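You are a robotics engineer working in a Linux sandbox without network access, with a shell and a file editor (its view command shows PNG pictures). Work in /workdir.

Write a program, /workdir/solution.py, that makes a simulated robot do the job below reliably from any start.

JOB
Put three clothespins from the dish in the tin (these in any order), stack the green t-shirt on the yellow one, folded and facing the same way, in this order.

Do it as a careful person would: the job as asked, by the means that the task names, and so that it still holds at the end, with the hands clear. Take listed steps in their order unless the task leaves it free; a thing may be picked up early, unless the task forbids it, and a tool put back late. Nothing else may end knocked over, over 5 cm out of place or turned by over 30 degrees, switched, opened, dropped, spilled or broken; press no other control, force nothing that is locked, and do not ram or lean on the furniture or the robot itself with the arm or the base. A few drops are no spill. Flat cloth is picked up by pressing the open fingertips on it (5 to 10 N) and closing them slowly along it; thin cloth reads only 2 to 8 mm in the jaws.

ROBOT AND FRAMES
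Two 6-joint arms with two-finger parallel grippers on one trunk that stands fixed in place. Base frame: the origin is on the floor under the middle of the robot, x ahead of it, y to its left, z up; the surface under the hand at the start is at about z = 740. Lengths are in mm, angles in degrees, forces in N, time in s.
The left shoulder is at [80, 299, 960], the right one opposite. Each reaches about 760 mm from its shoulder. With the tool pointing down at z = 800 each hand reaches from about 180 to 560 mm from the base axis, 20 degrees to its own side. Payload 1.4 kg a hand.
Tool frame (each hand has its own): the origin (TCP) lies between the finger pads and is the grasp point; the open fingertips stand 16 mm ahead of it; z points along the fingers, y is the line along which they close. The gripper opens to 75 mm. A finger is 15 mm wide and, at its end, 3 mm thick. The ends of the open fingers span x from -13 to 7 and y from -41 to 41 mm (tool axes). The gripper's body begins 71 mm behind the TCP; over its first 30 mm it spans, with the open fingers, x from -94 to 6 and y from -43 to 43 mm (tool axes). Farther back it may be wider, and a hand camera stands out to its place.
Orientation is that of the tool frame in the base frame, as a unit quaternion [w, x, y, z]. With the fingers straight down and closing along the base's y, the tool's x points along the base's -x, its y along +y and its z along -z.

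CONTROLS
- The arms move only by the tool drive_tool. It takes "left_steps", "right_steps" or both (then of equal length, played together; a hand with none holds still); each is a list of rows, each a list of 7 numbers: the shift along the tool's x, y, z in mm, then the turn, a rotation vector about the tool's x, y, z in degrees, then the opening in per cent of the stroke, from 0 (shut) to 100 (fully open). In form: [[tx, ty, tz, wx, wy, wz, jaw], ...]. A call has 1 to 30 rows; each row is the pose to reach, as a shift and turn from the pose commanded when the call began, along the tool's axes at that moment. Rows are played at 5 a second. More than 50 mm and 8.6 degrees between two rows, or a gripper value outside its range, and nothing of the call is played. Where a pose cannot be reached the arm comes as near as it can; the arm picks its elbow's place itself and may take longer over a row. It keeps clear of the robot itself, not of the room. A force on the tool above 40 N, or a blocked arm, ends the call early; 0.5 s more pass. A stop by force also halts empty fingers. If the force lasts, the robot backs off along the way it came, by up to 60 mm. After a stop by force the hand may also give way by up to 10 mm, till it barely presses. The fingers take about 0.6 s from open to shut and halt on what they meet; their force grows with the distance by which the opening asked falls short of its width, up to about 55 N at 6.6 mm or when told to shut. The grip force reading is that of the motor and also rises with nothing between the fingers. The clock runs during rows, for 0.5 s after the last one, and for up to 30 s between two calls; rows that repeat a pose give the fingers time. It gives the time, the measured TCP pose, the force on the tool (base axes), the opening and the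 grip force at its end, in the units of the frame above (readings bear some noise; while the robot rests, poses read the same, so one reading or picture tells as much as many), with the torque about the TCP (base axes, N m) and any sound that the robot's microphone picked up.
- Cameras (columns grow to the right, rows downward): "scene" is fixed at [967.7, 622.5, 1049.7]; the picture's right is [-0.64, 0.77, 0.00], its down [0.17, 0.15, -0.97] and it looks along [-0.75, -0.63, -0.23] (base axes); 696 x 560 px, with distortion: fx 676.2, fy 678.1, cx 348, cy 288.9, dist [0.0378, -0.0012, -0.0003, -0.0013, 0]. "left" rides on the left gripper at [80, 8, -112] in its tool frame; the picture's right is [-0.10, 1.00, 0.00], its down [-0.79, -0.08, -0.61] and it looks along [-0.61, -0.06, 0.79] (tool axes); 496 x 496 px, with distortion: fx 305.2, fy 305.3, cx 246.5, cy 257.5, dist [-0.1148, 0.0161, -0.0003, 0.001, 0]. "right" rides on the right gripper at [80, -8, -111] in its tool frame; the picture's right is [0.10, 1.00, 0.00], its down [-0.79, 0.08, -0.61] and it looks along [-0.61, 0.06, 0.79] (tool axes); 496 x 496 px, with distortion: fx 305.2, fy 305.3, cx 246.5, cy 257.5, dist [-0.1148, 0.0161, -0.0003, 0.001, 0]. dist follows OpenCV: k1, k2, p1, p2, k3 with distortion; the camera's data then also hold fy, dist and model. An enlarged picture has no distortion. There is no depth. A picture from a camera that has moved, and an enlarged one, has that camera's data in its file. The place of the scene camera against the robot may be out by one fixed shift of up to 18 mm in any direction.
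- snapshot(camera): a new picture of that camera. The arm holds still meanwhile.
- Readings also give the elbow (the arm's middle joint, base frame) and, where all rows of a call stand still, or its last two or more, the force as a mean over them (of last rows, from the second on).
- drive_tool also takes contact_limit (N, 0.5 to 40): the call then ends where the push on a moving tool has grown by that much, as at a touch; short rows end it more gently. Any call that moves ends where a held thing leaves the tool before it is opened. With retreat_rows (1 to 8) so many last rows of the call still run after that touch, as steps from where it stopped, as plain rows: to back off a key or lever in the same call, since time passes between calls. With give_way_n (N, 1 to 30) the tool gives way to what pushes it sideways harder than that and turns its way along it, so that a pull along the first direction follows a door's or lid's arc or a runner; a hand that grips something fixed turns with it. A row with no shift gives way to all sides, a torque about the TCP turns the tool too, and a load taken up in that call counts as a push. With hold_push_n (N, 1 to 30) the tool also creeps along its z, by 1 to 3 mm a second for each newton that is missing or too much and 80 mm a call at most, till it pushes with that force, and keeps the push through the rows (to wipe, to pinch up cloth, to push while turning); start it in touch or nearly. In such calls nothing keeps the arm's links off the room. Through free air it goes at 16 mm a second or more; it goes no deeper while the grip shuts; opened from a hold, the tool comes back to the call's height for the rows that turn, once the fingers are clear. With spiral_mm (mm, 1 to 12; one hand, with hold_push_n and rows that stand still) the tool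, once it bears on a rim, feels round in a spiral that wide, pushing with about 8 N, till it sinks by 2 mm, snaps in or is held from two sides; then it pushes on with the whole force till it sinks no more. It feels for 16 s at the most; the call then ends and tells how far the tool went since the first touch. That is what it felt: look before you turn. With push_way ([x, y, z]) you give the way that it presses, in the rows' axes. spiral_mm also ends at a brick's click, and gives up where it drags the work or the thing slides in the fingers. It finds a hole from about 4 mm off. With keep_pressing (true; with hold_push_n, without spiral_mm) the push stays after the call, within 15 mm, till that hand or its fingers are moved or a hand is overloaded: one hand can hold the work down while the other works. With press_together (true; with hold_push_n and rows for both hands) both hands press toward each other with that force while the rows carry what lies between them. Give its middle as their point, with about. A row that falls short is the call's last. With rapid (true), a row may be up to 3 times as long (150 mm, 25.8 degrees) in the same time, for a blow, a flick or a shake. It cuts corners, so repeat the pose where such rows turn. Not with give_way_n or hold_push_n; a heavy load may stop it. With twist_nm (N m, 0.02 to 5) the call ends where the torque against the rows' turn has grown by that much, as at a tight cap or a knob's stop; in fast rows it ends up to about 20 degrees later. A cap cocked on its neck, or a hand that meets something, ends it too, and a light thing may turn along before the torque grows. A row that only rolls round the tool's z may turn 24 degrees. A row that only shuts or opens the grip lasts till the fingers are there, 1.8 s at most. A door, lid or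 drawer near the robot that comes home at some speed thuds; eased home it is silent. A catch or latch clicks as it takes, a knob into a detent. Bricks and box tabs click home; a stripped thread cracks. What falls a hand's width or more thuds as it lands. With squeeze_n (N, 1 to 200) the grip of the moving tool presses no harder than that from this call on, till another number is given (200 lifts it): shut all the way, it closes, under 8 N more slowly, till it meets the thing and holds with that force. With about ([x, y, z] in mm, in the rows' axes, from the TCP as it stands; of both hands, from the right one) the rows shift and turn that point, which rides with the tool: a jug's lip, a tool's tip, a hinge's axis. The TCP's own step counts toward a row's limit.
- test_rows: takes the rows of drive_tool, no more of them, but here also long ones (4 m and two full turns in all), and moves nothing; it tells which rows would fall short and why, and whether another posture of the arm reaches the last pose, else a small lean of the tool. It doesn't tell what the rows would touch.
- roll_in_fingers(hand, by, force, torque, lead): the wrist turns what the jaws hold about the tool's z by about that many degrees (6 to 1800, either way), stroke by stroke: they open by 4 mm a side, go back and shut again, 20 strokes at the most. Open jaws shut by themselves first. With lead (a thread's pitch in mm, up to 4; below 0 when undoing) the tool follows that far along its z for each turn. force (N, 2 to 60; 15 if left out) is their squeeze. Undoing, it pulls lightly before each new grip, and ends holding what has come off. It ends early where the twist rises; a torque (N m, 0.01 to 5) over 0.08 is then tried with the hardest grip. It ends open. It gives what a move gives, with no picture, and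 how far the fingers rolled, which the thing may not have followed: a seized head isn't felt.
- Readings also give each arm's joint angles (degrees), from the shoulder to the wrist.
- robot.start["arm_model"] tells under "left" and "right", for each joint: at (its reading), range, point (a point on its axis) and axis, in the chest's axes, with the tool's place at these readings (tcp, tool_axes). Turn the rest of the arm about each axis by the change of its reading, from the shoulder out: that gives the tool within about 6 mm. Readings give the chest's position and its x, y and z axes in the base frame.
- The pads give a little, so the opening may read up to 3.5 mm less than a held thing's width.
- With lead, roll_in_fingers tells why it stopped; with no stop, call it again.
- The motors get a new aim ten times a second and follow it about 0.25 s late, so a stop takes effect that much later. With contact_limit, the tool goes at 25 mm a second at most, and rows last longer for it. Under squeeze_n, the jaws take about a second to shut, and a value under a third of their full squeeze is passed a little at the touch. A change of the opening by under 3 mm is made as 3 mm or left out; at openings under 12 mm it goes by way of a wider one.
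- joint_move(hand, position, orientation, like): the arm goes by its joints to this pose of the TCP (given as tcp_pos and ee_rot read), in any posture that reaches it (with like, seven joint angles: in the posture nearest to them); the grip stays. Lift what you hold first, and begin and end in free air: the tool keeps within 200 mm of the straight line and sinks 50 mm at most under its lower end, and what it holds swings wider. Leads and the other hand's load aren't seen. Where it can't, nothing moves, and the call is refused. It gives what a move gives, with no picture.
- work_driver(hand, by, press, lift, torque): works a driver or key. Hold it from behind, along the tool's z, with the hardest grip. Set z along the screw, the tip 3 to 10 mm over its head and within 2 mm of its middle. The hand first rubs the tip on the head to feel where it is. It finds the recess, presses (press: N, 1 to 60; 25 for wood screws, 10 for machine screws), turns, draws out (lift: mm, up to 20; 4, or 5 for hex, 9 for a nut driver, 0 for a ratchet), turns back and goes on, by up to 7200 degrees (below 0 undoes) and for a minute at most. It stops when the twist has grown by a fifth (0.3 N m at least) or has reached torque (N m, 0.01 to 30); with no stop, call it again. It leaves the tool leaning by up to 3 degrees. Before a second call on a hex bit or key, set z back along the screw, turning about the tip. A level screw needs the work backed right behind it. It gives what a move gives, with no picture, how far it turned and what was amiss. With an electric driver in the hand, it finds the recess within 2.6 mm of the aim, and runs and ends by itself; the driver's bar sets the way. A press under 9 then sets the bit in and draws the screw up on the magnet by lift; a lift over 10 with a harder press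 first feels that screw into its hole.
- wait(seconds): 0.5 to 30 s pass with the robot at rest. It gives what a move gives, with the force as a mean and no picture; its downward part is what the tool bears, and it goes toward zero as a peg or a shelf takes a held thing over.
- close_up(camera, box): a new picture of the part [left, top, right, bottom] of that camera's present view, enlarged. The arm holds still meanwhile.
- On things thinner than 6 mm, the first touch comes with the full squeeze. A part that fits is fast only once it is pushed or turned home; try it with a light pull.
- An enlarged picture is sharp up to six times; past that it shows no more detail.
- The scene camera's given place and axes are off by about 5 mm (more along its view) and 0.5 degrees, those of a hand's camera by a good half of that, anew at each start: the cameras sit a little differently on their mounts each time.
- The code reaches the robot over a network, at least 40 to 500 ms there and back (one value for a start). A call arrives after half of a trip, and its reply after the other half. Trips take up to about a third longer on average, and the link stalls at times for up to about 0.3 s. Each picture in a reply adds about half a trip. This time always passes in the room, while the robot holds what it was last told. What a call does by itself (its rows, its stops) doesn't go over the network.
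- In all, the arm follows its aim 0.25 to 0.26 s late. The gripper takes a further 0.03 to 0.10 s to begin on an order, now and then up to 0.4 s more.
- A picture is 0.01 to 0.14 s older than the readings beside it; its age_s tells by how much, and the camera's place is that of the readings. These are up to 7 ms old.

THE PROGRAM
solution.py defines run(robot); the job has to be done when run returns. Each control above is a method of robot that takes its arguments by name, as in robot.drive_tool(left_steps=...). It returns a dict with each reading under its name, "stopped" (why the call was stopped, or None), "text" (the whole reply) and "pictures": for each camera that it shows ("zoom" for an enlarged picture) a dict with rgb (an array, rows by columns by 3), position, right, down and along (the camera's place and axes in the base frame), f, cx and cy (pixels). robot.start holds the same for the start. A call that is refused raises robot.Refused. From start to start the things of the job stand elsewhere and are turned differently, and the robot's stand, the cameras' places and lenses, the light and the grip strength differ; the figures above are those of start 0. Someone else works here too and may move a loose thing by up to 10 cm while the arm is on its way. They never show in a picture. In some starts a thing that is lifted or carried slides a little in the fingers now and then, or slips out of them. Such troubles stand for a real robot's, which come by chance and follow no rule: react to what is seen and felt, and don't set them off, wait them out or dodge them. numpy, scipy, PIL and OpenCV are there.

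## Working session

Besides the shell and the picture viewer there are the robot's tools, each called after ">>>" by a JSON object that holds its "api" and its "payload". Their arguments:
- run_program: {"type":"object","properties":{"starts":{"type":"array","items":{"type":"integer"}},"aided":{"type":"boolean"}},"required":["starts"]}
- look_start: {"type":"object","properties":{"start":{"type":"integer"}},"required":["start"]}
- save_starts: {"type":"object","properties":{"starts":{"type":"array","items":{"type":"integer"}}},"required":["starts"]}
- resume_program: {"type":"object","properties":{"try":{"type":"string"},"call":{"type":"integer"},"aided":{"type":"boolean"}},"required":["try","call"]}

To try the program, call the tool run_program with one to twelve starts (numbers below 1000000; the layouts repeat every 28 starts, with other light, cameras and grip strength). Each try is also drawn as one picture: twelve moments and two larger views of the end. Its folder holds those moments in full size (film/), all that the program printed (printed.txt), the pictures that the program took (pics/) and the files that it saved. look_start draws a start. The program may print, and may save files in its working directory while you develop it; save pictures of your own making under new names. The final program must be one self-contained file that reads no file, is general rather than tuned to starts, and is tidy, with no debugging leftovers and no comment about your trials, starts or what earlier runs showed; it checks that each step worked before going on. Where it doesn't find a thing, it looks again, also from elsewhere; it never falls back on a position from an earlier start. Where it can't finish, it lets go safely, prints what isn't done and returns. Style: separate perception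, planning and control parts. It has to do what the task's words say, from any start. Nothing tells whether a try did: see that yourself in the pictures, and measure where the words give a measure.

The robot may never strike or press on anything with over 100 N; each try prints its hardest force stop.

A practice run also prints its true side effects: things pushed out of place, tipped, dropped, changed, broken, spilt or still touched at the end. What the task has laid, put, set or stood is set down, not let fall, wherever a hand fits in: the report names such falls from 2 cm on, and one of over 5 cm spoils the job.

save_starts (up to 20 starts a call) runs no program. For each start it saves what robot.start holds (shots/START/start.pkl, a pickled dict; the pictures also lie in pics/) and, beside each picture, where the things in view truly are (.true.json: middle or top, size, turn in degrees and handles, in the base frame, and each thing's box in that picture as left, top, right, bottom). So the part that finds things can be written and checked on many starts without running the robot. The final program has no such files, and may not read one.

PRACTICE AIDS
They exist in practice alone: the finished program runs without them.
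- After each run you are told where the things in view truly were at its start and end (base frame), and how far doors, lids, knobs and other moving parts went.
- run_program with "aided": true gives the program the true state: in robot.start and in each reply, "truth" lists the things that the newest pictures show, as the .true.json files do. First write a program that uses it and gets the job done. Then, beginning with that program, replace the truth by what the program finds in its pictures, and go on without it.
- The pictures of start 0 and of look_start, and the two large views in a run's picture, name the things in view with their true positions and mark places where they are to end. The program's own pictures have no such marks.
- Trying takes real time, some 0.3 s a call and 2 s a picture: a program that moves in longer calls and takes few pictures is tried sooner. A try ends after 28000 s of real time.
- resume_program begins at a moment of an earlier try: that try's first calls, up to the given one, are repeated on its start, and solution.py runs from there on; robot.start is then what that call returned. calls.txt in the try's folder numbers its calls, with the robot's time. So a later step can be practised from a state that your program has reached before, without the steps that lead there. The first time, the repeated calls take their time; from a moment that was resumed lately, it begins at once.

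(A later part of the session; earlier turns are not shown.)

```bash
cd /workdir && cat src/20_view.py src/30_ground.py
```

```text
# ----------------------------------------------------------------------------
# Perception: pictures, colours and the cameras' true aim
# ----------------------------------------------------------------------------

def gripper_parts(opening):
    """Corner points of the two fingers and of the gripper's body, in the tool's axes."""
    parts = [np.array([[x, y, z] for x in (-94, 6) for y in (-52, 52) for z in (-66, -110)], float)]
    for side in (-1, 1):
        inner = side * opening / 2
        parts.append(np.array([[x, inner + side * y, z] for z, xs, thickness in
                               ((TIP_AHEAD, (-13, 7), 3), (-71, (-60, 8), 21))
                               for x in xs for y in (0, thickness)]))
    return parts


class View:
    """One picture of a hand camera, with the tool pose at which it was taken."""

    def __init__(self, hand, picture, point, axes, joints, opening):
        self.hand, self.rgb = hand, picture["rgb"]
        self.point, self.axes, self.joints = point, axes, joints
        self.read_position = np.array(picture["position"], float)
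        self.read_frame = np.column_stack([picture["right"], picture["down"], picture["along"]])
        self.position, self.frame = self.read_position, self.read_frame
        self.focal = np.array([picture["f"], picture.get("fy", picture["f"])])
        self.centre = np.array([picture["cx"], picture["cy"]])
        self.distortion = np.array(picture.get("dist", np.zeros(5)), float)
        self.clear = self._clear_of_gripper(opening)
        self.table_colour = self._colours = None

    def _clear_of_gripper(self, opening):
        clear = np.ones(self.rgb.shape[:2], np.uint8)
        for part in gripper_parts(opening):
            corners = self.pixels(part @ self.axes.T + self.point).round().astype(np.int32)
            cv2.fillConvexPoly(clear, cv2.convexHull(corners), 0)
        clear = cv2.erode(clear, disc(8))
        clear[:2] = clear[-2:] = 0
        clear[:, :2] = clear[:, -2:] = 0
        return clear > 0

    def aim(self, error, slack=None):
        """Corrects the camera's pose for the wrist's pitch, yaw and roll error and its mount."""
        before_roll = self.axes @ turn("z", SIDE[self.hand] * self.joints[-1])
        shift = twist(before_roll @ (error[:3] if slack is None else error[:3] + slack))
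        self.frame = shift @ self.read_frame
        self.position = self.point + shift @ (self.read_position - self.point + self.axes @ error[3:6])
        return self

    def rays(self, pixels):
        matrix = np.array([[self.focal[0], 0, self.centre[0]], [0, self.focal[1], self.centre[1]], [0, 0, 1]])
        flat = cv2.undistortPoints(np.float64(pixels).reshape(-1, 1, 2), matrix, self.distortion)
        return np.column_stack([flat.reshape(-1, 2), np.ones(len(flat))])

    def hit(self, rays, z):
        """Where rays (camera axes) meet a level plane."""
        way = rays @ self.frame.T
        return self.position[:2] + way[:, :2] * ((z - self.position[2]) / np.minimum(way[:, 2], -0.02))[:, None]

    def pixels(self, points):
        local = (points - self.position) @ self.frame
        flat = local[..., :2] / np.maximum(local[..., 2:], 1.0)
        radius = np.minimum((flat ** 2).sum(-1, keepdims=True), 3.0)
        return flat * (1 + self.distortion[0] * radius + self.distortion[1] * radius ** 2) * self.focal + self.centre

    def find_table_colour(self):
        smooth = self.rgb.astype(np.float32) + 4
        red, blue = np.log(smooth[..., 0] / smooth[..., 1]), np.log(smooth[..., 2] / smooth[..., 1])
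        wood = self.clear & (red > -0.02) & (red < 0.36) & (blue < -0.12) & (blue > -0.58)
        if wood.sum() < 500:
            return np.array([190.0, 168.0, 125.0])
        wood &= smooth[..., 1] > 0.8 * np.percentile(smooth[wood, 1], 85)
        return np.median(smooth[wood], axis=0)

    def colours(self):
        """Redness, blueness and brightness of each pixel, measured against the table top."""
        if self._colours is None:
            if self.table_colour is None:
                self.table_colour = self.find_table_colour()
            shade = (cv2.GaussianBlur(self.rgb.astype(np.float32), (0, 0), 0.8) + 4) / self.table_colour
            self._colours = np.log(shade[..., 0] / shade[..., 1]), np.log(shade[..., 2] / shade[..., 1]), shade[..., 1]
        return self._colours

    def mask(self, colour):
        red, blue, light = self.colours()
        found = {
            "green": lambda: (red < -0.24) & (blue < 0.12),
            "red": lambda: red > 0.5,
            "blue": lambda: (red < -0.2) & (blue > 0.22) & (light > 0.33),
            "yellow": lambda: (blue < -0.3) & (red > -0.1) & (red < 0.12 - 0.12 * blue) & (light > 0.4),
            "grey": lambda: (red > -0.19) & (red < 0.03) & (blue > 0.085) & (light > 0.4),
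            "wood": lambda: (np.abs(red) < 0.12) & (blue > -0.25) & (blue < 0.13) & (light > 0.45),
        }[colour]()
        return found & self.clear


def sample(view, image, points):
    """The values that a picture or mask has where the view shows some points; 0 outside of it."""
    pixels = np.round(view.pixels(points)).astype(int)
    inside = np.all((pixels >= 0) & (pixels < image.shape[::-1]), axis=-1)
    inside &= (points - view.position) @ view.frame[:, 2] > 30
    pixels = pixels * inside[..., None]
    return image[pixels[..., 1], pixels[..., 0]] * inside


def blobs(mask, least_area=20):
    """The connected parts of a mask, largest first."""
    count, labels, stats, _ = cv2.connectedComponentsWithStats(mask.astype(np.uint8))
    order = sorted(range(1, count), key=lambda k: -stats[k, cv2.CC_STAT_AREA])
    return [labels == k for k in order if stats[k, cv2.CC_STAT_AREA] >= least_area]


def disc(radius):
    size = 2 * int(round(radius)) + 1
    return cv2.getStructuringElement(cv2.MORPH_ELLIPSE, (size, size))


def grown(mask, radius):
    return cv2.dilate(mask.astype(np.uint8), disc(radius)) > 0


def shrunk(mask, radius):
    return cv2.erode(mask.astype(np.uint8), disc(radius)) > 0


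def outline_of(mask):
    contours, _ = cv2.findContours(mask.astype(np.uint8), cv2.RETR_EXTERNAL, cv2.CHAIN_APPROX_NONE)
    return max(contours, key=cv2.contourArea)[:, 0]


def filled(mask):
    result = np.zeros(mask.shape, np.uint8)
    contours, _ = cv2.findContours(mask.astype(np.uint8), cv2.RETR_EXTERNAL, cv2.CHAIN_APPROX_NONE)
    cv2.drawContours(result, contours, -1, 1, -1)
    return result > 0


def shirt_masks(view):
    """The green shirt with its print, and the print alone, in a picture."""
    green = view.mask("green")
    cloth = sum(blobs(grown(shrunk(green, 1), 1), 60), np.zeros(green.shape, int)) > 0
    beside, emblem = grown(cloth, 3), np.zeros(green.shape, bool)
    for blob in blobs(view.mask("red"), 12):
        rim = grown(blob, 2) & ~blob & view.clear
        if beside[rim].mean() > 0.35:
            emblem |= blob
    return filled(shrunk(grown(cloth | emblem, 2), 2)), emblem


def shirt_rim(view):
    """The shirt in a picture, and the pixels of its outline that are not cut by the gripper or the picture's border."""
    cloth = shirt_masks(view)[0]
    return cloth, cloth & ~shrunk(cloth, 1) & ~grown(~view.clear, 4)


class Outline:
    """The shirt's outline in one view, as rays and as a map of the distance from it."""

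    def __init__(self, view):
        cloth, rim = shirt_rim(view)
        rows, columns = np.nonzero(rim)
        self.view, self.inner = view, shrunk(view.clear, 18)
        self.rays = view.rays(np.column_stack([columns, rows])[::13]) if len(rows) > 100 else np.zeros((0, 3))
        distance = cv2.distanceTransform(np.uint8(~rim), cv2.DIST_L2, 5).clip(0, 200)
        self.depth = cv2.GaussianBlur(np.where(cloth, distance, -distance), (0, 0), 1.5).astype(float)

    def points(self, z):
        return np.column_stack([self.view.hit(self.rays, z), np.full(len(self.rays), z)])

    def distances(self, points):
        return map_coordinates(self.depth, self.view.pixels(points).T[::-1], order=1, mode="nearest")


COMPASS = np.array([heading(a) for a in range(0, 360, 15)])
LANDMARKS = {"blue": (TABLE_Z + 2, TABLE_Z + 8), "yellow": (TABLE_Z + 28, TABLE_Z + 38)}
TABLE_DEPTH = 830.0
EDGE_BANDS = {"near": (120.0, 400.0), "far": (680.0, 1500.0)}


class Sighting:
    """The outline of the dish (blue) or of the pile's top shirt (yellow) in one view."""

    def __init__(self, view, colour, mask):
        self.view, self.colour = view, colour
        hidden = grown(~view.clear | view.mask("green"), 4)
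        hull = cv2.convexHull(outline_of(mask))[:, 0]
        self.rays = view.rays(hull)
        free = ~hidden[hull[:, 1], hull[:, 0]]
        valid = free[(view.hit(self.rays, LANDMARKS[colour][1]) @ COMPASS.T).argmax(0)]
        self.valid = valid[:12] & valid[12:]

    def extents(self):
        """How far the thing reaches in each compass direction."""
        return np.min([(self.view.hit(self.rays, z) @ COMPASS.T).max(0) for z in LANDMARKS[self.colour]], axis=0)

    def middles(self):
        extents = self.extents()
        return (extents[:12] - extents[12:]) / 2

    def widths(self):
        extents = self.extents()
        return extents[:12] + extents[12:]


def sight(view, colour):
    """The dish or the yellow shirt in a view, told by colour and size."""
    mask = view.mask(colour)
    if colour == "blue":
        mask = (mask | (view.mask("red") & grown(mask, 6))) & ~grown(shrunk(view.mask("yellow"), 2), 25)
        mask = shrunk(grown(mask, 2), 2)
    for blob in blobs(grown(shrunk(mask, 1), 1), 300)[:3]:
        flat = view.hit(view.rays(outline_of(blob)), LANDMARKS[colour][1])
        area, middle = cv2.contourArea(flat.astype(np.float32)), flat.mean(0)
        least, most = (7000, 30000) if colour == "blue" else (14000, 70000)
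        if least < area < most and 250 < middle[0] < 800:
            return Sighting(view, colour, blob)
    return None


def table_edges(view):
    """Rays to the table's near and far edge, as far as the view shows them."""
    wood = view.mask("wood")
    rim = np.zeros(wood.shape, np.uint8)
    for blob in blobs(grown(shrunk(wood, 2), 2), 1500):
        cv2.polylines(rim, [outline_of(blob)], True, 1)
    rim[grown(~view.clear, 3)] = 0
    rows, columns = np.nonzero(rim)
    if len(rows) < 50:
        return {}
    rays = view.rays(np.column_stack([columns, rows]))
    flat = view.hit(rays, TABLE_Z)
    rng, edges = np.random.default_rng(0), {}
    for name, (least, most) in EDGE_BANDS.items():
        band = np.flatnonzero((flat[:, 0] > least) & (flat[:, 0] < most))
        if len(band) < 80:
            continue
        first, second = rng.choice(band, (2, 300))
        run = flat[first] - flat[second]
        lengthwise = (np.abs(run[:, 1]) > 120) & (np.abs(run[:, 0]) < 0.3 * np.abs(run[:, 1]))
        if not lengthwise.any():
            continue
        planes = np.cross(rays[first], rays[second])[lengthwise]
        planes /= np.linalg.norm(planes, axis=1, keepdims=True)
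        offsets = planes @ rays.T * view.focal[0]
        beyond = np.minimum((offsets > 4).mean(1), (offsets < -4).mean(1))
        support = (np.abs(offsets[:, band]) < 1.0) & (beyond < 0.04)[:, None]
        best = band[support[support.sum(1).argmax()]]
        if len(best) >= 80:
            best = best[np.argsort(flat[best, 1])]
            edges[name] = np.array([rays[part].mean(0) for part in np.array_split(best, 6)])
    return edges


class Calibration:
    """What is wrong with the hand cameras' read poses, found from the table's edges, dish and pile."""

    ERROR_SPREAD = np.array([4.0, 4.0, 4.0, 2.5, 2.5, 2.5])
    SLACK = 0.3
    BY_POSTURE = np.array([0.9, 1.5, 0.9])

    def __init__(self, views):
        self.error = {hand: np.zeros(6) for hand in HANDS}
        self.table = None       # near edge, far edge and turn
        self.sightings = [s for view in views for s in (sight(view, "blue"), sight(view, "yellow")) if s is not None]
        self.table_colour = {hand: np.median([v.table_colour for v in views if v.hand == hand], axis=0) for hand in HANDS}
        self._drop_partly_hidden()
        edges = [table_edges(view) for view in views]

        def misfit(x, scale):
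            self.error = {"left": x[:6] * self.ERROR_SPREAD, "right": x[6:12] * self.ERROR_SPREAD}
            near = 260 + 100 * x[12]
            self.table = np.array([near, near + TABLE_DEPTH + 5 * x[13], 6 * x[14]])
            parts = []
            for k, view in enumerate(views):
                view.aim(self.error[view.hand], x[15 + 3 * k:18 + 3 * k] * self.SLACK)
                parts.append(self._edge_misfit(view, edges[k]))
            for colour in LANDMARKS:
                group = [s for s in self.sightings if s.colour == colour]
                if len(group) > 1:
                    middles, valid = np.array([s.middles() for s in group]), np.array([s.valid for s in group])
                    mean = (middles * valid).sum(0) / np.maximum(valid.sum(0), 1)
                    parts.append((middles - mean)[valid] / 2.0)
            return np.concatenate([soft(np.concatenate(parts), scale), x])

        x = np.zeros(15 + 3 * len(views))
        for scale in (20.0, 4.0, 1.5):
            x = least_squares(misfit, x, args=(scale,), max_nfev=8).x
        self.residual = float(np.median(np.abs(misfit(x, 1.5)[:-len(x)])))

    def _drop_partly_hidden(self):
        for colour in LANDMARKS:
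            group = [s for s in self.sightings if s.colour == colour]
            if len(group) > 2:
                widths = np.ma.array([s.widths() for s in group], mask=[~s.valid for s in group])
                usual = np.ma.median(widths, axis=0).filled(1.0)
                for s in group:
                    s.valid &= np.abs(s.widths() / usual - 1) < 0.15

    def _edge_misfit(self, view, edges):
        """How far, in half pixels, the seen edges lie from the table's."""
        parts = [np.zeros(0)]
        for name, rays in edges.items():
            anchor = np.array([self.table[0 if name == "near" else 1], 0.0, TABLE_Z])
            plane = unit(np.cross(anchor - view.position, np.append(heading(90 + self.table[2]), 0.0)))
            parts.append(rays @ view.frame.T @ plane * view.focal[0] * 2)
        return np.concatenate(parts)

    def apply(self, view):
        """Aims a new view and tells it the table's colour."""
        view.table_colour = self.table_colour[view.hand]
        return view.aim(self.error[view.hand])

    def refine(self, views, z=TABLE_Z):
        """Aims views of the table, each corrected by the table's edges and by the shirt's outline in the others."""
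        edges = [table_edges(self.apply(view)) for view in views]
        pairs = list(permutations([Outline(view) for view in views], 2)) if len(views) > 1 else []

        def misfit(x, scale, shared):
            for view, slack in zip(views, x.reshape(-1, 3)):
                view.aim(self.error[view.hand], slack * self.BY_POSTURE)
            parts = [self._edge_misfit(view, seen) / 2 for view, seen in zip(views, edges)]
            parts += [other.distances(one.points(z)[seen]) / 8 for (one, other), seen in zip(pairs, shared)]
            return np.concatenate([soft(np.concatenate(parts), scale), x])

        x = np.zeros(3 * len(views))
        for scale in (5.0, 1.0):
            shared = [sample(other.view, other.inner, one.points(z)) for one, other in pairs]
            x = least_squares(misfit, x, args=(scale, shared), max_nfev=8).x
            misfit(x, scale, shared)
        return views

    def near_edge(self, y):
        return self.table[0] - y * np.tan(np.radians(self.table[2]))


def soft(residuals, scale):
    """Residuals whose squares grow only slowly past scale, so that outliers count little."""
    return np.sign(residuals) * scale * np.sqrt(np.log1p((residuals / scale) ** 2))


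# ----------------------------------------------------------------------------
# Perception: the shirt as seen from above
# ----------------------------------------------------------------------------

CELL = 2.0
GRID_ORIGIN = np.array([120.0, -660.0])
GRID = np.moveaxis(np.mgrid[0:410, 0:660], 0, -1) * CELL + GRID_ORIGIN


def grid_points(cells):
    """Places on the table of cells given as (column, row)."""
    return np.asarray(cells)[..., ::-1] * CELL + GRID_ORIGIN


def grid_cells(points):
    return ((np.asarray(points) - GRID_ORIGIN) / CELL)[..., ::-1]


def grid_values(field, points):
    cells = np.round(grid_cells(points)).astype(int)
    return field[np.clip(cells[..., 1], 0, field.shape[0] - 1), np.clip(cells[..., 0], 0, field.shape[1] - 1)]


def from_above(view, image, z):
    """A picture or mask laid on the grid, as if all that it shows lay at one height."""
    points = np.dstack([GRID, np.full(GRID.shape[:2], z)])
    pixels = view.pixels(points).astype(np.float32)
    pixels[(points - view.position) @ view.frame[:, 2] < 30] = -9
    return cv2.remap(image.astype(np.float32), pixels[..., 0], pixels[..., 1], cv2.INTER_LINEAR)


def find_shirt(views, z):
    """The silhouette of the shirt on a level plane, or None; for each place the nearest cameras count the most."""
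    cloth, emblem, seen = (np.zeros(GRID.shape[:2]) for _ in range(3))
    for view in views:
        clear, green, red = np.moveaxis(from_above(view, np.dstack([view.clear, *shirt_masks(view)]), z), -1, 0)
        weight = (clear > 0.99) * np.exp(-np.linalg.norm(GRID - view.position[:2], axis=-1) / 70)
        cloth += weight * green
        emblem += weight * red
        seen += weight
    parts = blobs(grown(shrunk(cloth > 0.6 * seen, 2), 2), 1500)
    if not parts:
        return None
    mask = filled(shrunk(grown(parts[0], 2), 2))
    return Silhouette(mask, mask & (emblem > 0.5 * seen), seen == 0)


class Silhouette:
    """The shirt on the grid, with its red print and the cells that no view showed."""

    def __init__(self, mask, emblem, unseen):
        self.mask, self.emblem, self.unseen = mask, emblem, unseen
        self.area = mask.sum() * CELL ** 2
        self.middle = GRID[mask].mean(0)
        self.outline = grid_points(outline_of(mask))
        inner, outer = (cv2.distanceTransform(np.uint8(part), cv2.DIST_L2, 5) for part in (mask, ~mask))
        self.depth = cv2.GaussianBlur((inner - outer) * CELL, (0, 0), 1.5).astype(float)

    def tip(self, direction):
        """The outline's farthest point in a direction."""
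        return self.outline[(self.outline @ direction).argmax()]

    def inside(self, tip, distance):
        """The place that lies deepest in the cloth at some distance from a tip."""
        ring = tip + distance * np.array([heading(a) for a in range(0, 360, 5)])
        return ring[grid_values(self.depth, ring).argmax()]

    def edge(self, start, way):
        """Where a line from a place on the shirt leaves it."""
        line = start + way * np.arange(300)[:, None]
        on_cloth = line[grid_values(self.mask, line)]
        if not len(on_cloth):
            raise Failure("the t-shirt does not lie as it should")
        return on_cloth[-1]

    def print_area(self):
        return self.emblem.sum() * CELL ** 2

    def shift_in(self, view, spot, z):
        """How far the outline round a spot lies from where it was, by a view from close by."""
        rows, columns = np.nonzero(shirt_rim(view)[1])
        seen = view.hit(view.rays(np.column_stack([columns, rows])), z)[::3] if len(rows) else np.zeros((0, 2))
        seen = seen[np.linalg.norm(seen - spot, axis=1) < 75]
        if len(seen) < 20:
            return np.zeros(2)
        shifts = np.moveaxis(np.mgrid[-40:41:2, -40:41:2], 0, -1).reshape(-1, 2).astype(float)
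        misfit = np.minimum(np.abs(grid_values(self.depth, seen - shifts[:, None])), 14).mean(1)
        return shifts[(misfit + np.linalg.norm(shifts, axis=1) / 12).argmin()]

    def box(self, yaw):
        """The box round the shirt, with small peaks left out."""
        axes = np.array([heading(yaw), heading(yaw + 90)])
        least, most = np.percentile(self.outline @ axes.T, (2, 98), axis=0)
        return Box((least + most) / 2 @ axes, yaw, most - least, None)


SHIRT_LENGTH = 425.0
HALF_SHIRT = np.array([(16, 0), (0, 55), (38, 152), (65, 222), (165, 192), (165, 152), (SHIRT_LENGTH, 146)], float)


def shirt_outline(spacing):
    """Evenly spaced points round the flat shirt, along and across from its collar."""
    corners = np.concatenate([HALF_SHIRT, HALF_SHIRT[::-1] * [1, -1]])
    lengths = np.append(0, np.cumsum(np.linalg.norm(np.diff(corners, axis=0), axis=1)))
    return np.column_stack([np.interp(np.arange(0, lengths[-1], spacing), lengths, part) for part in corners.T])


class Flat(namedtuple("Flat", "collar yaw")):
    """The place of a shirt that lies flat; yaw points from its collar to its hem."""

    OUTLINE = shirt_outline(15.0)

    def axes(self):
        return np.array([heading(self.yaw), heading(self.yaw + 90)])

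    def place(self, along, across):
        return self.collar + np.array([along, across]) @ self.axes()

    def outline(self):
        return self.collar + self.OUTLINE @ self.axes()

    def corner(self, shirt, part, side):
        """The tip of a sleeve or a corner of the hem, on the left (1) or the right (-1) side."""
        place, way = {"sleeve": ((80, 215), (-0.4, 1.0)), "hem": ((SHIRT_LENGTH, 146), (1.0, 0.8))}[part]
        near = shirt.outline[np.linalg.norm(shirt.outline - self.place(place[0], side * place[1]), axis=1) < 110]
        if not len(near):
            raise Failure("the t-shirt does not lie as it should")
        return near[(near @ (np.multiply(way, (1, side)) @ self.axes())).argmax()]


def fit_flat(shirt, start=0.0, yaws=range(0, 360, 20)):
    """The flat shirt whose outline, from a start below the collar on, fits a silhouette best, and its mean misfit."""
    part = Flat.OUTLINE[:, 0] >= start

    def misfit(x):
        cells = grid_cells(Flat(x[:2], x[2]).outline()[part]).T[::-1]
        return map_coordinates(shirt.depth, cells, order=1, mode="nearest")

    fits = []
    for yaw in yaws:
        hem = shirt.tip(heading(yaw)) @ heading(yaw) - 10
        body = shirt.outline[shirt.outline @ heading(yaw) > hem - 120] @ heading(yaw + 90)
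        collar = heading(yaw) * (hem - SHIRT_LENGTH) + heading(yaw + 90) * (body.min() + body.max()) / 2
        x = least_squares(lambda x: soft(misfit(x), 8.0), [*collar, yaw], x_scale=[3, 3, 1], max_nfev=25).x
        fits.append((Flat(x[:2], wrap(x[2])), float(np.abs(misfit(x)).mean())))
    return min(fits, key=lambda fit: fit[1])


# ----------------------------------------------------------------------------
# Perception: the shirt as it hangs
# ----------------------------------------------------------------------------

def lowest_height(view, holder):
    """How far down the shirt hangs from a hand, by one view from the side; None if it is not in view."""
    across = np.append(normal_of(unit(holder[:2] - view.position[:2])), 0.0)
    drop, side = np.mgrid[0:640:3, -150:150:3]
    points = holder + side[..., None] * across - drop[..., None] * UP
    parts = blobs(sample(view, shirt_masks(view)[0], points), 60)
    return points[parts[0], 2].min() if parts else None


def lowest_corner(views, holder, height, depth=24.0):
    """The place some way above the lowest point of the hanging shirt, carved out by several views, or None."""
    offsets = np.moveaxis(np.mgrid[-140:140:4, -140:140:4, -64:100:4], 0, -1)
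    points = at_height(holder, height) + offsets
    solid, seen = np.ones(points.shape[:3], bool), np.zeros(points.shape[:3], int)
    for view in views:
        clear = sample(view, view.clear, points)
        solid &= sample(view, grown(shirt_masks(view)[0], 3), points) | ~clear
        seen += clear
    cloud = points[solid & (seen == len(views))]
    if len(cloud) < 60:
        return None
    cloud = cloud[np.argsort(cloud[:, 2], kind="stable")]
    tip = cloud[5:25][np.linalg.norm(cloud[5:25, None] - cloud[:40], axis=-1).sum(1).argmin()]
    near = cloud[(np.linalg.norm(cloud[:, :2] - tip[:2], axis=1) < 28) & (cloud[:, 2] < tip[2] + depth)]
    return at_height(near.mean(0), tip[2] + depth - 6)
```

```bash
cd /workdir && cat src/35_things.py src/40_plan.py src/50_control.py
```

```text
# ----------------------------------------------------------------------------
# Perception: tin, dish, pins, pile and basket
# ----------------------------------------------------------------------------

TIN = Box(None, None, (127.0, 107.0), TABLE_Z + 45)
DISH = Box(None, None, (168.0, 108.0), TABLE_Z + 8)
PIN = Box(None, None, (78.0, 18.0), TABLE_Z + 20)
PILE = Box(None, None, (203.0, 178.0), TABLE_Z + 42)    # from the fold to the shoulders
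BASKET = Box(None, None, (324.0, 254.0), TABLE_Z + 100)
WORKTOP = ((220, -620), (680, 620))


def edge_field(view, z, image, where):
    """Strength and doubled direction of an image's edges, as complex numbers on the grid."""
    layers = cv2.GaussianBlur(from_above(view, np.dstack([where, image]), z), (0, 0), 0.6)
    slope = np.gradient(layers[..., 1:], axis=0) + 1j * np.gradient(layers[..., 1:], axis=1)
    strength = np.sqrt((np.abs(slope) ** 2).sum(-1)) + 1e-6
    return (slope ** 2).sum(-1) / strength / (strength + 0.08) * shrunk(layers[..., 0] > 0.99, 1)


def fit_outline(field, shape, region):
    """The box whose sides run along the most edges, and the mean strength of these."""
    length, width = shape.size
    along, across = (np.linspace(-0.4 * size, 0.4 * size, int(size / 2)) for size in shape.size)
    sides = np.array([(s * length / 2, t, 1) for s in (-1, 1) for t in across]
                     + [(t, s * width / 2, -1) for s in (-1, 1) for t in along])
    reach = int(np.hypot(length, width) / 2 / CELL) + 1
    allowed = np.all((GRID >= region[0]) & (GRID <= region[1]), axis=-1)
    window = tuple(slice(max(cells.min() - reach, 0), cells.max() + reach) for cells in np.nonzero(allowed))
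    field = cv2.GaussianBlur(np.dstack([field.real, field.imag])[window].astype(np.float32), (0, 0), 1.0)

    def best_place(yaw):
        kernel = np.zeros((2 * reach + 1,) * 2, np.float32)
        cells = np.round(sides[:, :2] @ [heading(yaw), heading(yaw + 90)] / CELL).astype(int) + reach
        np.add.at(kernel, tuple(cells.T), sides[:, 2] / len(sides))
        facing = cv2.transform(field, heading(2 * yaw)[None])
        scores = cv2.filter2D(facing, -1, kernel, borderType=cv2.BORDER_CONSTANT) * allowed[window]
        return float(scores.max()), yaw, int(scores.argmax())

    _, yaw, _ = max(best_place(yaw) for yaw in range(0, 180, 4))
    fit, yaw, cell = max(best_place(yaw + more) for more in np.arange(-3, 3.1, 0.75))
    return shape._replace(middle=GRID[window].reshape(-1, 2)[cell], yaw=wrap(yaw, 180)), fit


def find_container(views, shape, region, least_fit):
    """An open, plain-coloured container, by the edges that the views show at the height of its rim."""
    field = 0
    for view in views:
        coloured = sum(view.mask(colour) for colour in ("green", "red", "yellow", "blue"))
        plain = view.clear & ~grown(shrunk(coloured, 1), 3)
        field = field + edge_field(view, shape.top - 1, np.log(view.rgb + 8.0), plain)
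    box, fit = fit_outline(field, shape, region)
    return box if fit > least_fit else None


def find_slab(views, colour, shape, region, least_fit):
    """A flat, oblong thing, by the outline of its colour."""
    z = TABLE_Z + 0.78 * (shape.top - TABLE_Z)
    field = sum(edge_field(view, z, cv2.blur(np.float32(view.mask(colour)), (3, 3)), view.clear) for view in views)
    box, fit = fit_outline(field, shape, region)
    return box if fit > least_fit else None


def around(point, distance):
    return np.asarray(point)[:2] - distance, np.asarray(point)[:2] + distance


def find_pins(view):
    """The clothespins that a view shows whole and apart from one another."""
    pins, hidden, cloth = [], grown(~view.clear, 2), grown(view.mask("green"), 3)
    for blob in blobs(shrunk(grown(view.mask("red"), 1), 1), 40):
        flat = view.hit(view.rays(outline_of(blob)), PIN.top - 7).astype(np.float32)
        middle, size, _ = cv2.minAreaRect(flat)
        if (66 < max(size) < 100 and 12 < min(size) < 46 and 200 < middle[0] < 760
                and not (blob & hidden).any() and cloth[grown(blob, 2) & ~blob].mean() < 0.4):
            moments = cv2.moments(flat)
            yaw = angle_of([moments["mu20"] - moments["mu02"], 2 * moments["mu11"]]) / 2
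            pins.append(PIN._replace(middle=np.array(middle), yaw=yaw))
    return pins


def pins_inside(view, tin):
    """How many pins' worth of red a view from above shows in the tin; a pin covers about 0.6 of its box."""
    red = from_above(view, view.mask("red"), PIN.top - 4)
    return float(red[tin.distance(GRID) == 0].sum()) * CELL ** 2 / (0.6 * np.prod(PIN.size))


class Scene:
    """Where the things stand on the table."""

    def __init__(self, views):
        self.calibration = Calibration(views)
        self.tin = find_container(views, TIN, WORKTOP, 1.0)
        self.dish = find_slab(views, "blue", DISH, WORKTOP, 0.4)
        self.pile = find_slab(views, "yellow", PILE, WORKTOP, 0.3)
        behind = ((560 if self.pile is None else self.pile.middle[0] + 266, -640), (920, 640))
        self.basket = find_container(views, BASKET, behind, 0.3)

    def missing(self):
        return [name for name in ("tin", "dish", "pile") if getattr(self, name) is None]

    def obstacles(self, z=TABLE_Z):
        """What fingers at some height keep off: the things, with room round tin and pile, and the drop at the table's edge."""
        pile = self.pile._replace(middle=self.pile.place(10, 0), size=np.add(self.pile.size, (26, 14)))
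        tin = self.tin._replace(size=np.add(self.tin.size, 8), top=self.tin.top + 6)
        near, _, yaw = self.calibration.table
        drop = Box([near, 0] - heading(yaw) * 204, yaw, (400, 1600), TABLE_Z)
        return [box for box in (tin, self.dish, pile, self.basket, drop) if box is not None and box.top >= z]

    def lane(self):
        """The right and the left bound of the free table between pile and tin."""
        return self.pile.corners()[:, 1].max() + 10, self.tin.corners()[:, 1].min() - 5

    def lane_middle(self):
        return float(np.mean(self.lane()))


# ----------------------------------------------------------------------------
# Planning: poses of the hands, and the place to spread the shirt
# ----------------------------------------------------------------------------

# Place, lean and camera direction of the left and the right hand for surveying the table.
FIRST_VIEWPOINTS = ((((300, 170, 1060), 12, 0), ((300, -170, 1060), 12, 0)),
                    (((360, 330, 980), 0, -25), ((340, -330, 1000), 0, 0)),
                    (((400, 200, 930), 0, 35), ((380, -200, 950), 5, -45)),
                    (((380, 400, 1000), 10, -10), ((520, -330, 1070), 25, 0)),
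                    (((300, 280, 1000), 20, 5), ((300, -60, 1040), 15, 30)))
MORE_VIEWPOINTS = ((((330, 460, 1020), 10, 0), ((330, -460, 1020), 10, 0)),
                   (((430, 140, 1040), 25, 20), ((430, -140, 1040), 25, -20)))


def looking(hand, point, lean=0.0, yaw=None):
    return Step(np.array(point, float), tool_axes(bearing(hand, point), lean, yaw), STROKE)


def holding(hand, point, lean, roll=0.0):
    """A shut hand that leans away from its arm's base."""
    return Step(np.array(point, float), tool_axes(bearing(hand, point), lean) @ turn("z", roll), 0.0)


def facing(hand, spot, z, distance, lean, swing=0.0):
    """A hand whose camera looks from the side at what hangs over a spot."""
    toward = bearing(hand, spot) - SIDE[hand] * swing
    axes = tool_axes(toward, lean)
    return Step(at_height(spot - heading(toward) * distance, z) - axes @ CAMERA, axes, STROKE)


def tips_at(spot, z, axes, opening=0.0):
    return Step(at_height(spot, z) - TIP_AHEAD * axes[:, 2], axes, opening)


def resting_on(spot, z, axes, opening):
    """The fingertips over a spot, with their lowest corner at a height."""
    return tips_at(spot, z - 7 * min(axes[2, 0], 0) + abs(axes[2, 1]) * opening / 2, axes, opening)


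def shifted(step, shift, opening=None):
    return Step(step.point + shift, step.axes, step.opening if opening is None else opening)


def hand_points(step):
    """Points all over the outside of a gripper and its camera."""
    shares = np.linspace(0, 1, 9)[:, None, None]
    points = [(finger[:4] + shares * (finger[4:] - finger[:4])).reshape(-1, 3) for finger in gripper_parts(step.opening)[1:]]
    points.append([(x, y * half_width, z) for x in (-94, -44, 6) for y in (-1, 0, 1)
                   for z, half_width in ((-71, 43), (-101, 44), (-115, 54))])
    points.append(CAMERA + np.array([[x, y, z] for x in (-20, 20) for y in (-28, 28) for z in (-20, 20)]))
    return np.concatenate(points) @ step.axes.T + step.point


def is_free(hand, step, boxes, margin=8.0):
    """Whether the arm can go down to a step without touching any of the boxes."""
    if not all(reachable(hand, step.point + rise * UP, step.axes, 2) for rise in (0, 30)):
        return False
    points = hand_points(step)
    return not any(np.any((box.distance(points) < margin) & (points[:, 2] < box.top + margin)) for box in boxes)


# Where a pinch is wanted, and how far it may move inward, turn and lean; the first lean is the best.
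Wish = namedtuple("Wish", "start inward deepest opening yaw play leans z",
                  defaults=(sorted(range(-12, 52, 3), key=abs), TABLE_Z))
Pinch = namedtuple("Pinch", "step spot cost")


def plan_pinch(hand, wish, scene):
    """The pose with both fingertips level that comes nearest to a wish; None if there is none."""
    boxes = scene.obstacles(wish.z)
    choices = sorted((abs(off) + abs(lean - wish.leans[0]), wish.yaw + off, lean)
                     for off in range(-wish.play, wish.play + 1, 5) for lean in wish.leans)
    for depth in range(0, wish.deepest + 1, 4):
        spot = wish.start + wish.inward * depth
        for cost, toward, lean in choices:
            step = resting_on(spot, wish.z, tool_axes(toward, lean), wish.opening)
            if is_free(hand, step, boxes):
                return Pinch(step, spot, cost + 4 * depth)
    return None


def at_tip(hand, shirt, tip, deepest):
    spot = shirt.inside(tip, 16)
    return Wish(spot, unit(spot - tip), deepest, 40.0, bearing(hand, spot), 45)


def helpful_holds(shirt, last):
    """The holds that bring the shirt nearer to lying flat and face down, best first, as a name and a tip for each hand.

    A shirt that hangs from a diagonal is laid as a triangle whose far tip is a sleeve. It is then laid by its
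    sleeves, which spreads the hem, and at last by the hem. It ends face down only if each hand holds the side
    that is to lie on its side; else it is hung from a corner by the hand that should have that corner.
    """
    flat, misfit = fit_flat(shirt)
    body, body_misfit = fit_flat(shirt, 270, (-20, 0, 20))
    hem_is_spread = body_misfit < 8 and abs(body.yaw) < 35
    face = -1 if shirt.print_area() > 150 else 1
    if shirt.area > 110000 and misfit < 21 or shirt.area > 100000 and misfit < 30 and not hem_is_spread:
        hem, sleeve = ({hand: flat.corner(shirt, part, face * SIDE[hand]) for hand in HANDS} for part in ("hem", "sleeve"))
    elif hem_is_spread:
        hem = {hand: body.corner(shirt, "hem", face * SIDE[hand]) for hand in HANDS}
        sleeve = {hand: shirt.tip(heading(115 * face * SIDE[hand])) for hand in HANDS}
    else:
        return triangle_holds(shirt, last)
    return ([("hem", hem)] * (last != "hem") + [("sleeves", sleeve)] * bool(sleeve["left"][1] > sleeve["right"][1] + 200)
            + [("diagonal", {hand: sleeve[hand], OTHER[hand]: hem[OTHER[hand]]}) for hand in HANDS]
            + [("corner", {hand: part[hand]}) for part in (sleeve, hem) for hand in HANDS])


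def triangle_holds(shirt, last):
    """The holds for a triangle; one that shows the print has its sleeves on the right sides."""
    ends = {hand: shirt.tip(heading(115 * SIDE[hand])) for hand in HANDS}
    base = ends["left"] - ends["right"]
    away = -normal_of(unit(base))
    far = shirt.tip(away)
    if np.linalg.norm(base) < 350 or (far - ends["left"]) @ away < 170:
        return []
    hand = max(HANDS, key=lambda hand: np.linalg.norm(ends[hand] - far))
    if shirt.print_area() > 500 or last in ("corner", "diagonal"):
        return [("sleeves", {hand: ends[hand], OTHER[hand]: far})]
    return [("corner", {hand: far}), ("corner", {OTHER[hand]: ends[hand]})]


def arms_cross(tips):
    """Whether one hand would come under or beyond the other arm."""
    return tips["left"][1] < tips["right"][1] + 70 or any(
        np.linalg.norm(np.linspace(arm_base(hand), tips[hand]) - tips[OTHER[hand]], axis=1).min() < 210 for hand in HANDS)


def plan_hold(shirt, scene, last):
    """The name and the wishes of the best hold that the hands reach without crossing, or None."""
    for name, tips in helpful_holds(shirt, last):
        if len(tips) == 2 and arms_cross(tips):
            continue
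        wishes = {hand: at_tip(hand, shirt, tip, {"hem": 20, "sleeves": 52}.get(name, 32)) for hand, tip in tips.items()}
        if all(plan_pinch(hand, wish, scene) for hand, wish in wishes.items()):
            return name, wishes
    return None


def plan_pick_up(shirt, scene, skip):
    """A hand's wish at one of the tips that stand out the most, or in the middle of a shirt that lies on the pile."""
    if scene.pile.distance(shirt.middle) == 0:
        spot = (shirt.middle + scene.pile.middle) / 2
        return {"right": Wish(spot, unit(scene.pile.middle - spot), 20, 40.0, bearing("right", spot), 45)._replace(z=scene.pile.top + 4)}
    tips = []
    for tip in sorted((shirt.tip(way) for way in COMPASS), key=lambda tip: -np.linalg.norm(tip - shirt.middle)):
        if all(np.linalg.norm(tip - other) > 40 for other in tips):
            tips.append(tip)
    for deepest in (8, 100):
        plans = []
        for tip, hand in product(tips, HANDS):
            wish = at_tip(hand, shirt, tip, deepest)
            pinch = plan_pinch(hand, wish, scene)
            if pinch is not None:
                askew = abs(wrap(angle_of(tip - shirt.middle) - bearing(hand, tip)))
                plans.append((pinch.cost + max(askew - 90, 0) / 2 - np.linalg.norm(tip - shirt.middle), {hand: wish}))
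        if plans:
            return sorted(plans, key=lambda plan: plan[0])[skip % len(plans)][1]
    raise Failure("no hand reaches the t-shirt")


def plan_pin_grip(pin, boxes):
    """A hand and its plainest pose across a pin; close to the tin it opens less, tilts, and grips off the middle."""
    choices = product(range(0, 40, 2), (0, -14, 14), (0, -12, 12, -24, 24), (40.0, 29.0))
    for lean, tilt, along, opening in sorted(choices, key=lambda c: c[0] + 3 * abs(c[1]) + 2 * abs(c[2]) - 2 * c[3]):
        for hand in HANDS:
            toward = bearing(hand, pin.middle)
            for yaw in sorted((pin.yaw, pin.yaw + 180), key=lambda yaw: abs(wrap(yaw - toward))):
                axes = tool_axes(toward, lean, yaw) @ twist([tilt, 0, 0])
                step = resting_on(pin.place(along, 0), TABLE_Z + (2.0 if tilt else 5.5), axes, opening)
                if is_free(hand, step, boxes, 0.5 if tilt else 3.0):
                    return hand, step
    raise Failure("no hand reaches a clothespin")


def plan_pin_place(hand, tin, number):
    """The pose that sets a pin across the tin, beside the others."""
    spot = tin.place((-27, 27, 0)[number % 3], 0)
    toward = bearing(hand, spot)
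    yaw = toward + wrap(tin.yaw + 90 - toward, 180)
    return tips_at(spot, TABLE_Z + 7 + 3 * (number >= 2), tool_axes(toward, 0, yaw))


def plan_bed(scene):
    """Where the spread shirt has the most room, with its collar at the table's near edge."""
    def cost(flat):
        outline = flat.outline()
        lacking = [3 * (16 - scene.tin.distance(outline).min()), (16 - scene.dish.distance(outline).min()) / 2,
                   0.3 * (scene.lane()[0] + 20 - outline[:, 1].min()), 0.4 * (235 - flat.collar[0])]
        lacking += [np.linalg.norm(flat.place(SHIRT_LENGTH, SIDE[hand] * 60) - arm_base(hand)) - 675 for hand in HANDS]
        if scene.basket is not None:
            lacking.append(0.8 * (80 - scene.basket.distance(outline).min()))
        return np.square(np.maximum(lacking, 0)).sum() + flat.yaw ** 2 / 2 + (flat.collar[1] - scene.lane_middle() / 2) ** 2 / 400

    right, left = scene.lane()
    return min((Flat(np.array([max(scene.calibration.near_edge(y) - 38, 195) + ahead, y]), yaw) for ahead in (0, 20, 40)
                for y in np.arange(right + 130, left - 200, 4) for yaw in range(-8, 9, 2)), key=cost)


def plan_hem_spot(scene):
    """Where the middle of the hem is set down so that both hands reach its corners well."""
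    def cost(spot):
        corners = {hand: spot + [0, SIDE[hand] * 150] for hand in HANDS}
        lacking = [50 - scene.dish.distance(corners["left"]), (scene.lane()[0] + 40 - corners["right"][1]) / 2,
                   corners["left"][1] - scene.lane()[1], (590 - spot[0]) / 2]
        lacking += [np.linalg.norm(corners[hand] - arm_base(hand)) - 600 for hand in HANDS]
        if scene.basket is not None:
            lacking.append(110 - scene.basket.distance(corners["right"]))
        return np.square(np.maximum(lacking, 0)).sum() + (spot[1] - scene.lane_middle()) ** 2 / 100

    return min((np.array(spot) for spot in product(range(520, 591, 10), np.arange(*scene.lane(), 10))), key=cost)


FOLD_LEANS = (29, 26, 23, 20, 16, 12)


def hold_fold(middle, z, yaw, gap):
    """Both hands at the corners of a packet's fold, leaning toward each other."""
    return {hand: tips_at(middle + heading(yaw + 90) * SIDE[hand] * gap / 2, z, tool_axes(yaw - SIDE[hand] * 90, FOLD_LEANS[0]))
            for hand in HANDS}


def plan_lay_on_pile(pile, gap):
    """The way of the hands that sets a hanging packet's collar on the pile's far end and draws its fold to the near end."""
    return [hold_fold(pile.place(ahead - 98, 0), pile.top + height, pile.yaw, gap)
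            for ahead, height in ((205, 262), (205, 225), (176, 186), (92, 112), (25, 42), (0, 14))]


def plan_pile_shift(pile, gap):
    """The shift toward the lane that brings the pile within the reach of both hands."""
    for distance in range(0, 260, 5):
        shift = heading(93) * distance
        try:
            for steps in plan_lay_on_pile(pile._replace(middle=pile.middle + shift), gap):
                for hand, step in steps.items():
                    within_reach(hand, step.point, step.axes)
        except Failure:
            continue
        return shift
    raise Failure("the pile is out of reach")


# ----------------------------------------------------------------------------
# Control
# ----------------------------------------------------------------------------

class Arms:
    """Moves the hands along routes of steps and keeps the newest readings."""

    ROW_SHIFT, ROW_TURN, MOST_ROWS, ROWS_A_SECOND = 49.0, 8.4, 30, 5

    def __init__(self, robot):
        self.robot, self.readings = robot, robot.start
        self.aim = {hand: Step(*self.pose(hand), self.opening(hand)) for hand in HANDS}

    def pose(self, hand):
        w, x, y, z = self.readings[hand + "_ee_rot"]
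        return np.array(self.readings[hand + "_tcp_pos"], float), Rotation.from_quat([x, y, z, w]).as_matrix()

    def point(self, hand):
        return self.pose(hand)[0]

    def opening(self, hand):
        return float(self.readings[hand + "_grip_width"])

    def view(self, hand):
        picture = self.robot.snapshot(camera=hand)["pictures"][hand]
        return View(hand, picture, *self.pose(hand), self.readings[hand + "_joint angles"], self.opening(hand))

    def step(self, hand, shift=(0, 0, 0), opening=None):
        """The hand's present aim, shifted or with another opening."""
        aim = self.aim[hand]
        return Step(aim.point + shift, aim.axes, aim.opening if opening is None else opening)

    def move(self, routes, speed=240.0, rest=0, **options):
        """Follows a route of steps with each hand, in time with one another."""
        rows = [{hand: self.aim[hand] for hand in routes}]
        for leg in zip(*routes.values()):
            goals = {hand: self._settled(hand, step) for hand, step in zip(routes, leg)}
            for row in self._between(rows[-1], goals, min(speed / self.ROWS_A_SECOND, self.ROW_SHIFT)):
                row = {hand: self._settled(hand, step) for hand, step in row.items()}
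                rows += self._between(rows[-1], row, self.ROW_SHIFT)
        rows = rows[1:] + rows[-1:] * rest
        for first in range(0, len(rows), self.MOST_ROWS):
            self._play(rows[first:first + self.MOST_ROWS], options)

    @staticmethod
    def _settled(hand, step):
        return step._replace(axes=within_reach(hand, step.point, step.axes))

    def _between(self, starts, goals, stride):
        turns = {hand: tilt_and_roll(hand, starts[hand], goals[hand]) for hand in goals}
        count = int(np.ceil(max(max(np.linalg.norm(goals[hand].point - starts[hand].point) / stride,
                                    np.linalg.norm(turns[hand]) / self.ROW_TURN, 1.0) for hand in goals) - 1e-6))
        return [{hand: Step(start.point + share * (goals[hand].point - start.point),
                            start.axes @ twist(share * turns[hand] * [1, 1, 0]) @ turn("z", share * turns[hand][2]),
                            start.opening + share * (goals[hand].opening - start.opening))
                 for hand, start in starts.items()} for share in np.arange(1, count + 1) / count]

    def _play(self, rows, options):
        steps = {}
        for hand in rows[0]:
            aim = self.aim[hand]
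            steps[hand + "_steps"] = [
                [*((row[hand].point - aim.point) @ aim.axes).tolist(), *twist_between(aim.axes, row[hand].axes).tolist(),
                 float(np.clip(100 * row[hand].opening / STROKE, 0, 100))] for row in rows]
        self.readings = self.robot.drive_tool(**steps, **options)
        trouble = self.readings["stopped"] or next((key for key in self.readings if "out of reach" in key), None)
        for hand, goal in rows[-1].items():
            if trouble:
                shut = self.aim[hand].opening == 0 and self.opening(hand) < 26
                goal = Step(*self.pose(hand), 0.0 if shut else self.opening(hand))
            self.aim[hand] = goal
        if trouble:
            raise Failure(f"a move was stopped: {trouble}")
```

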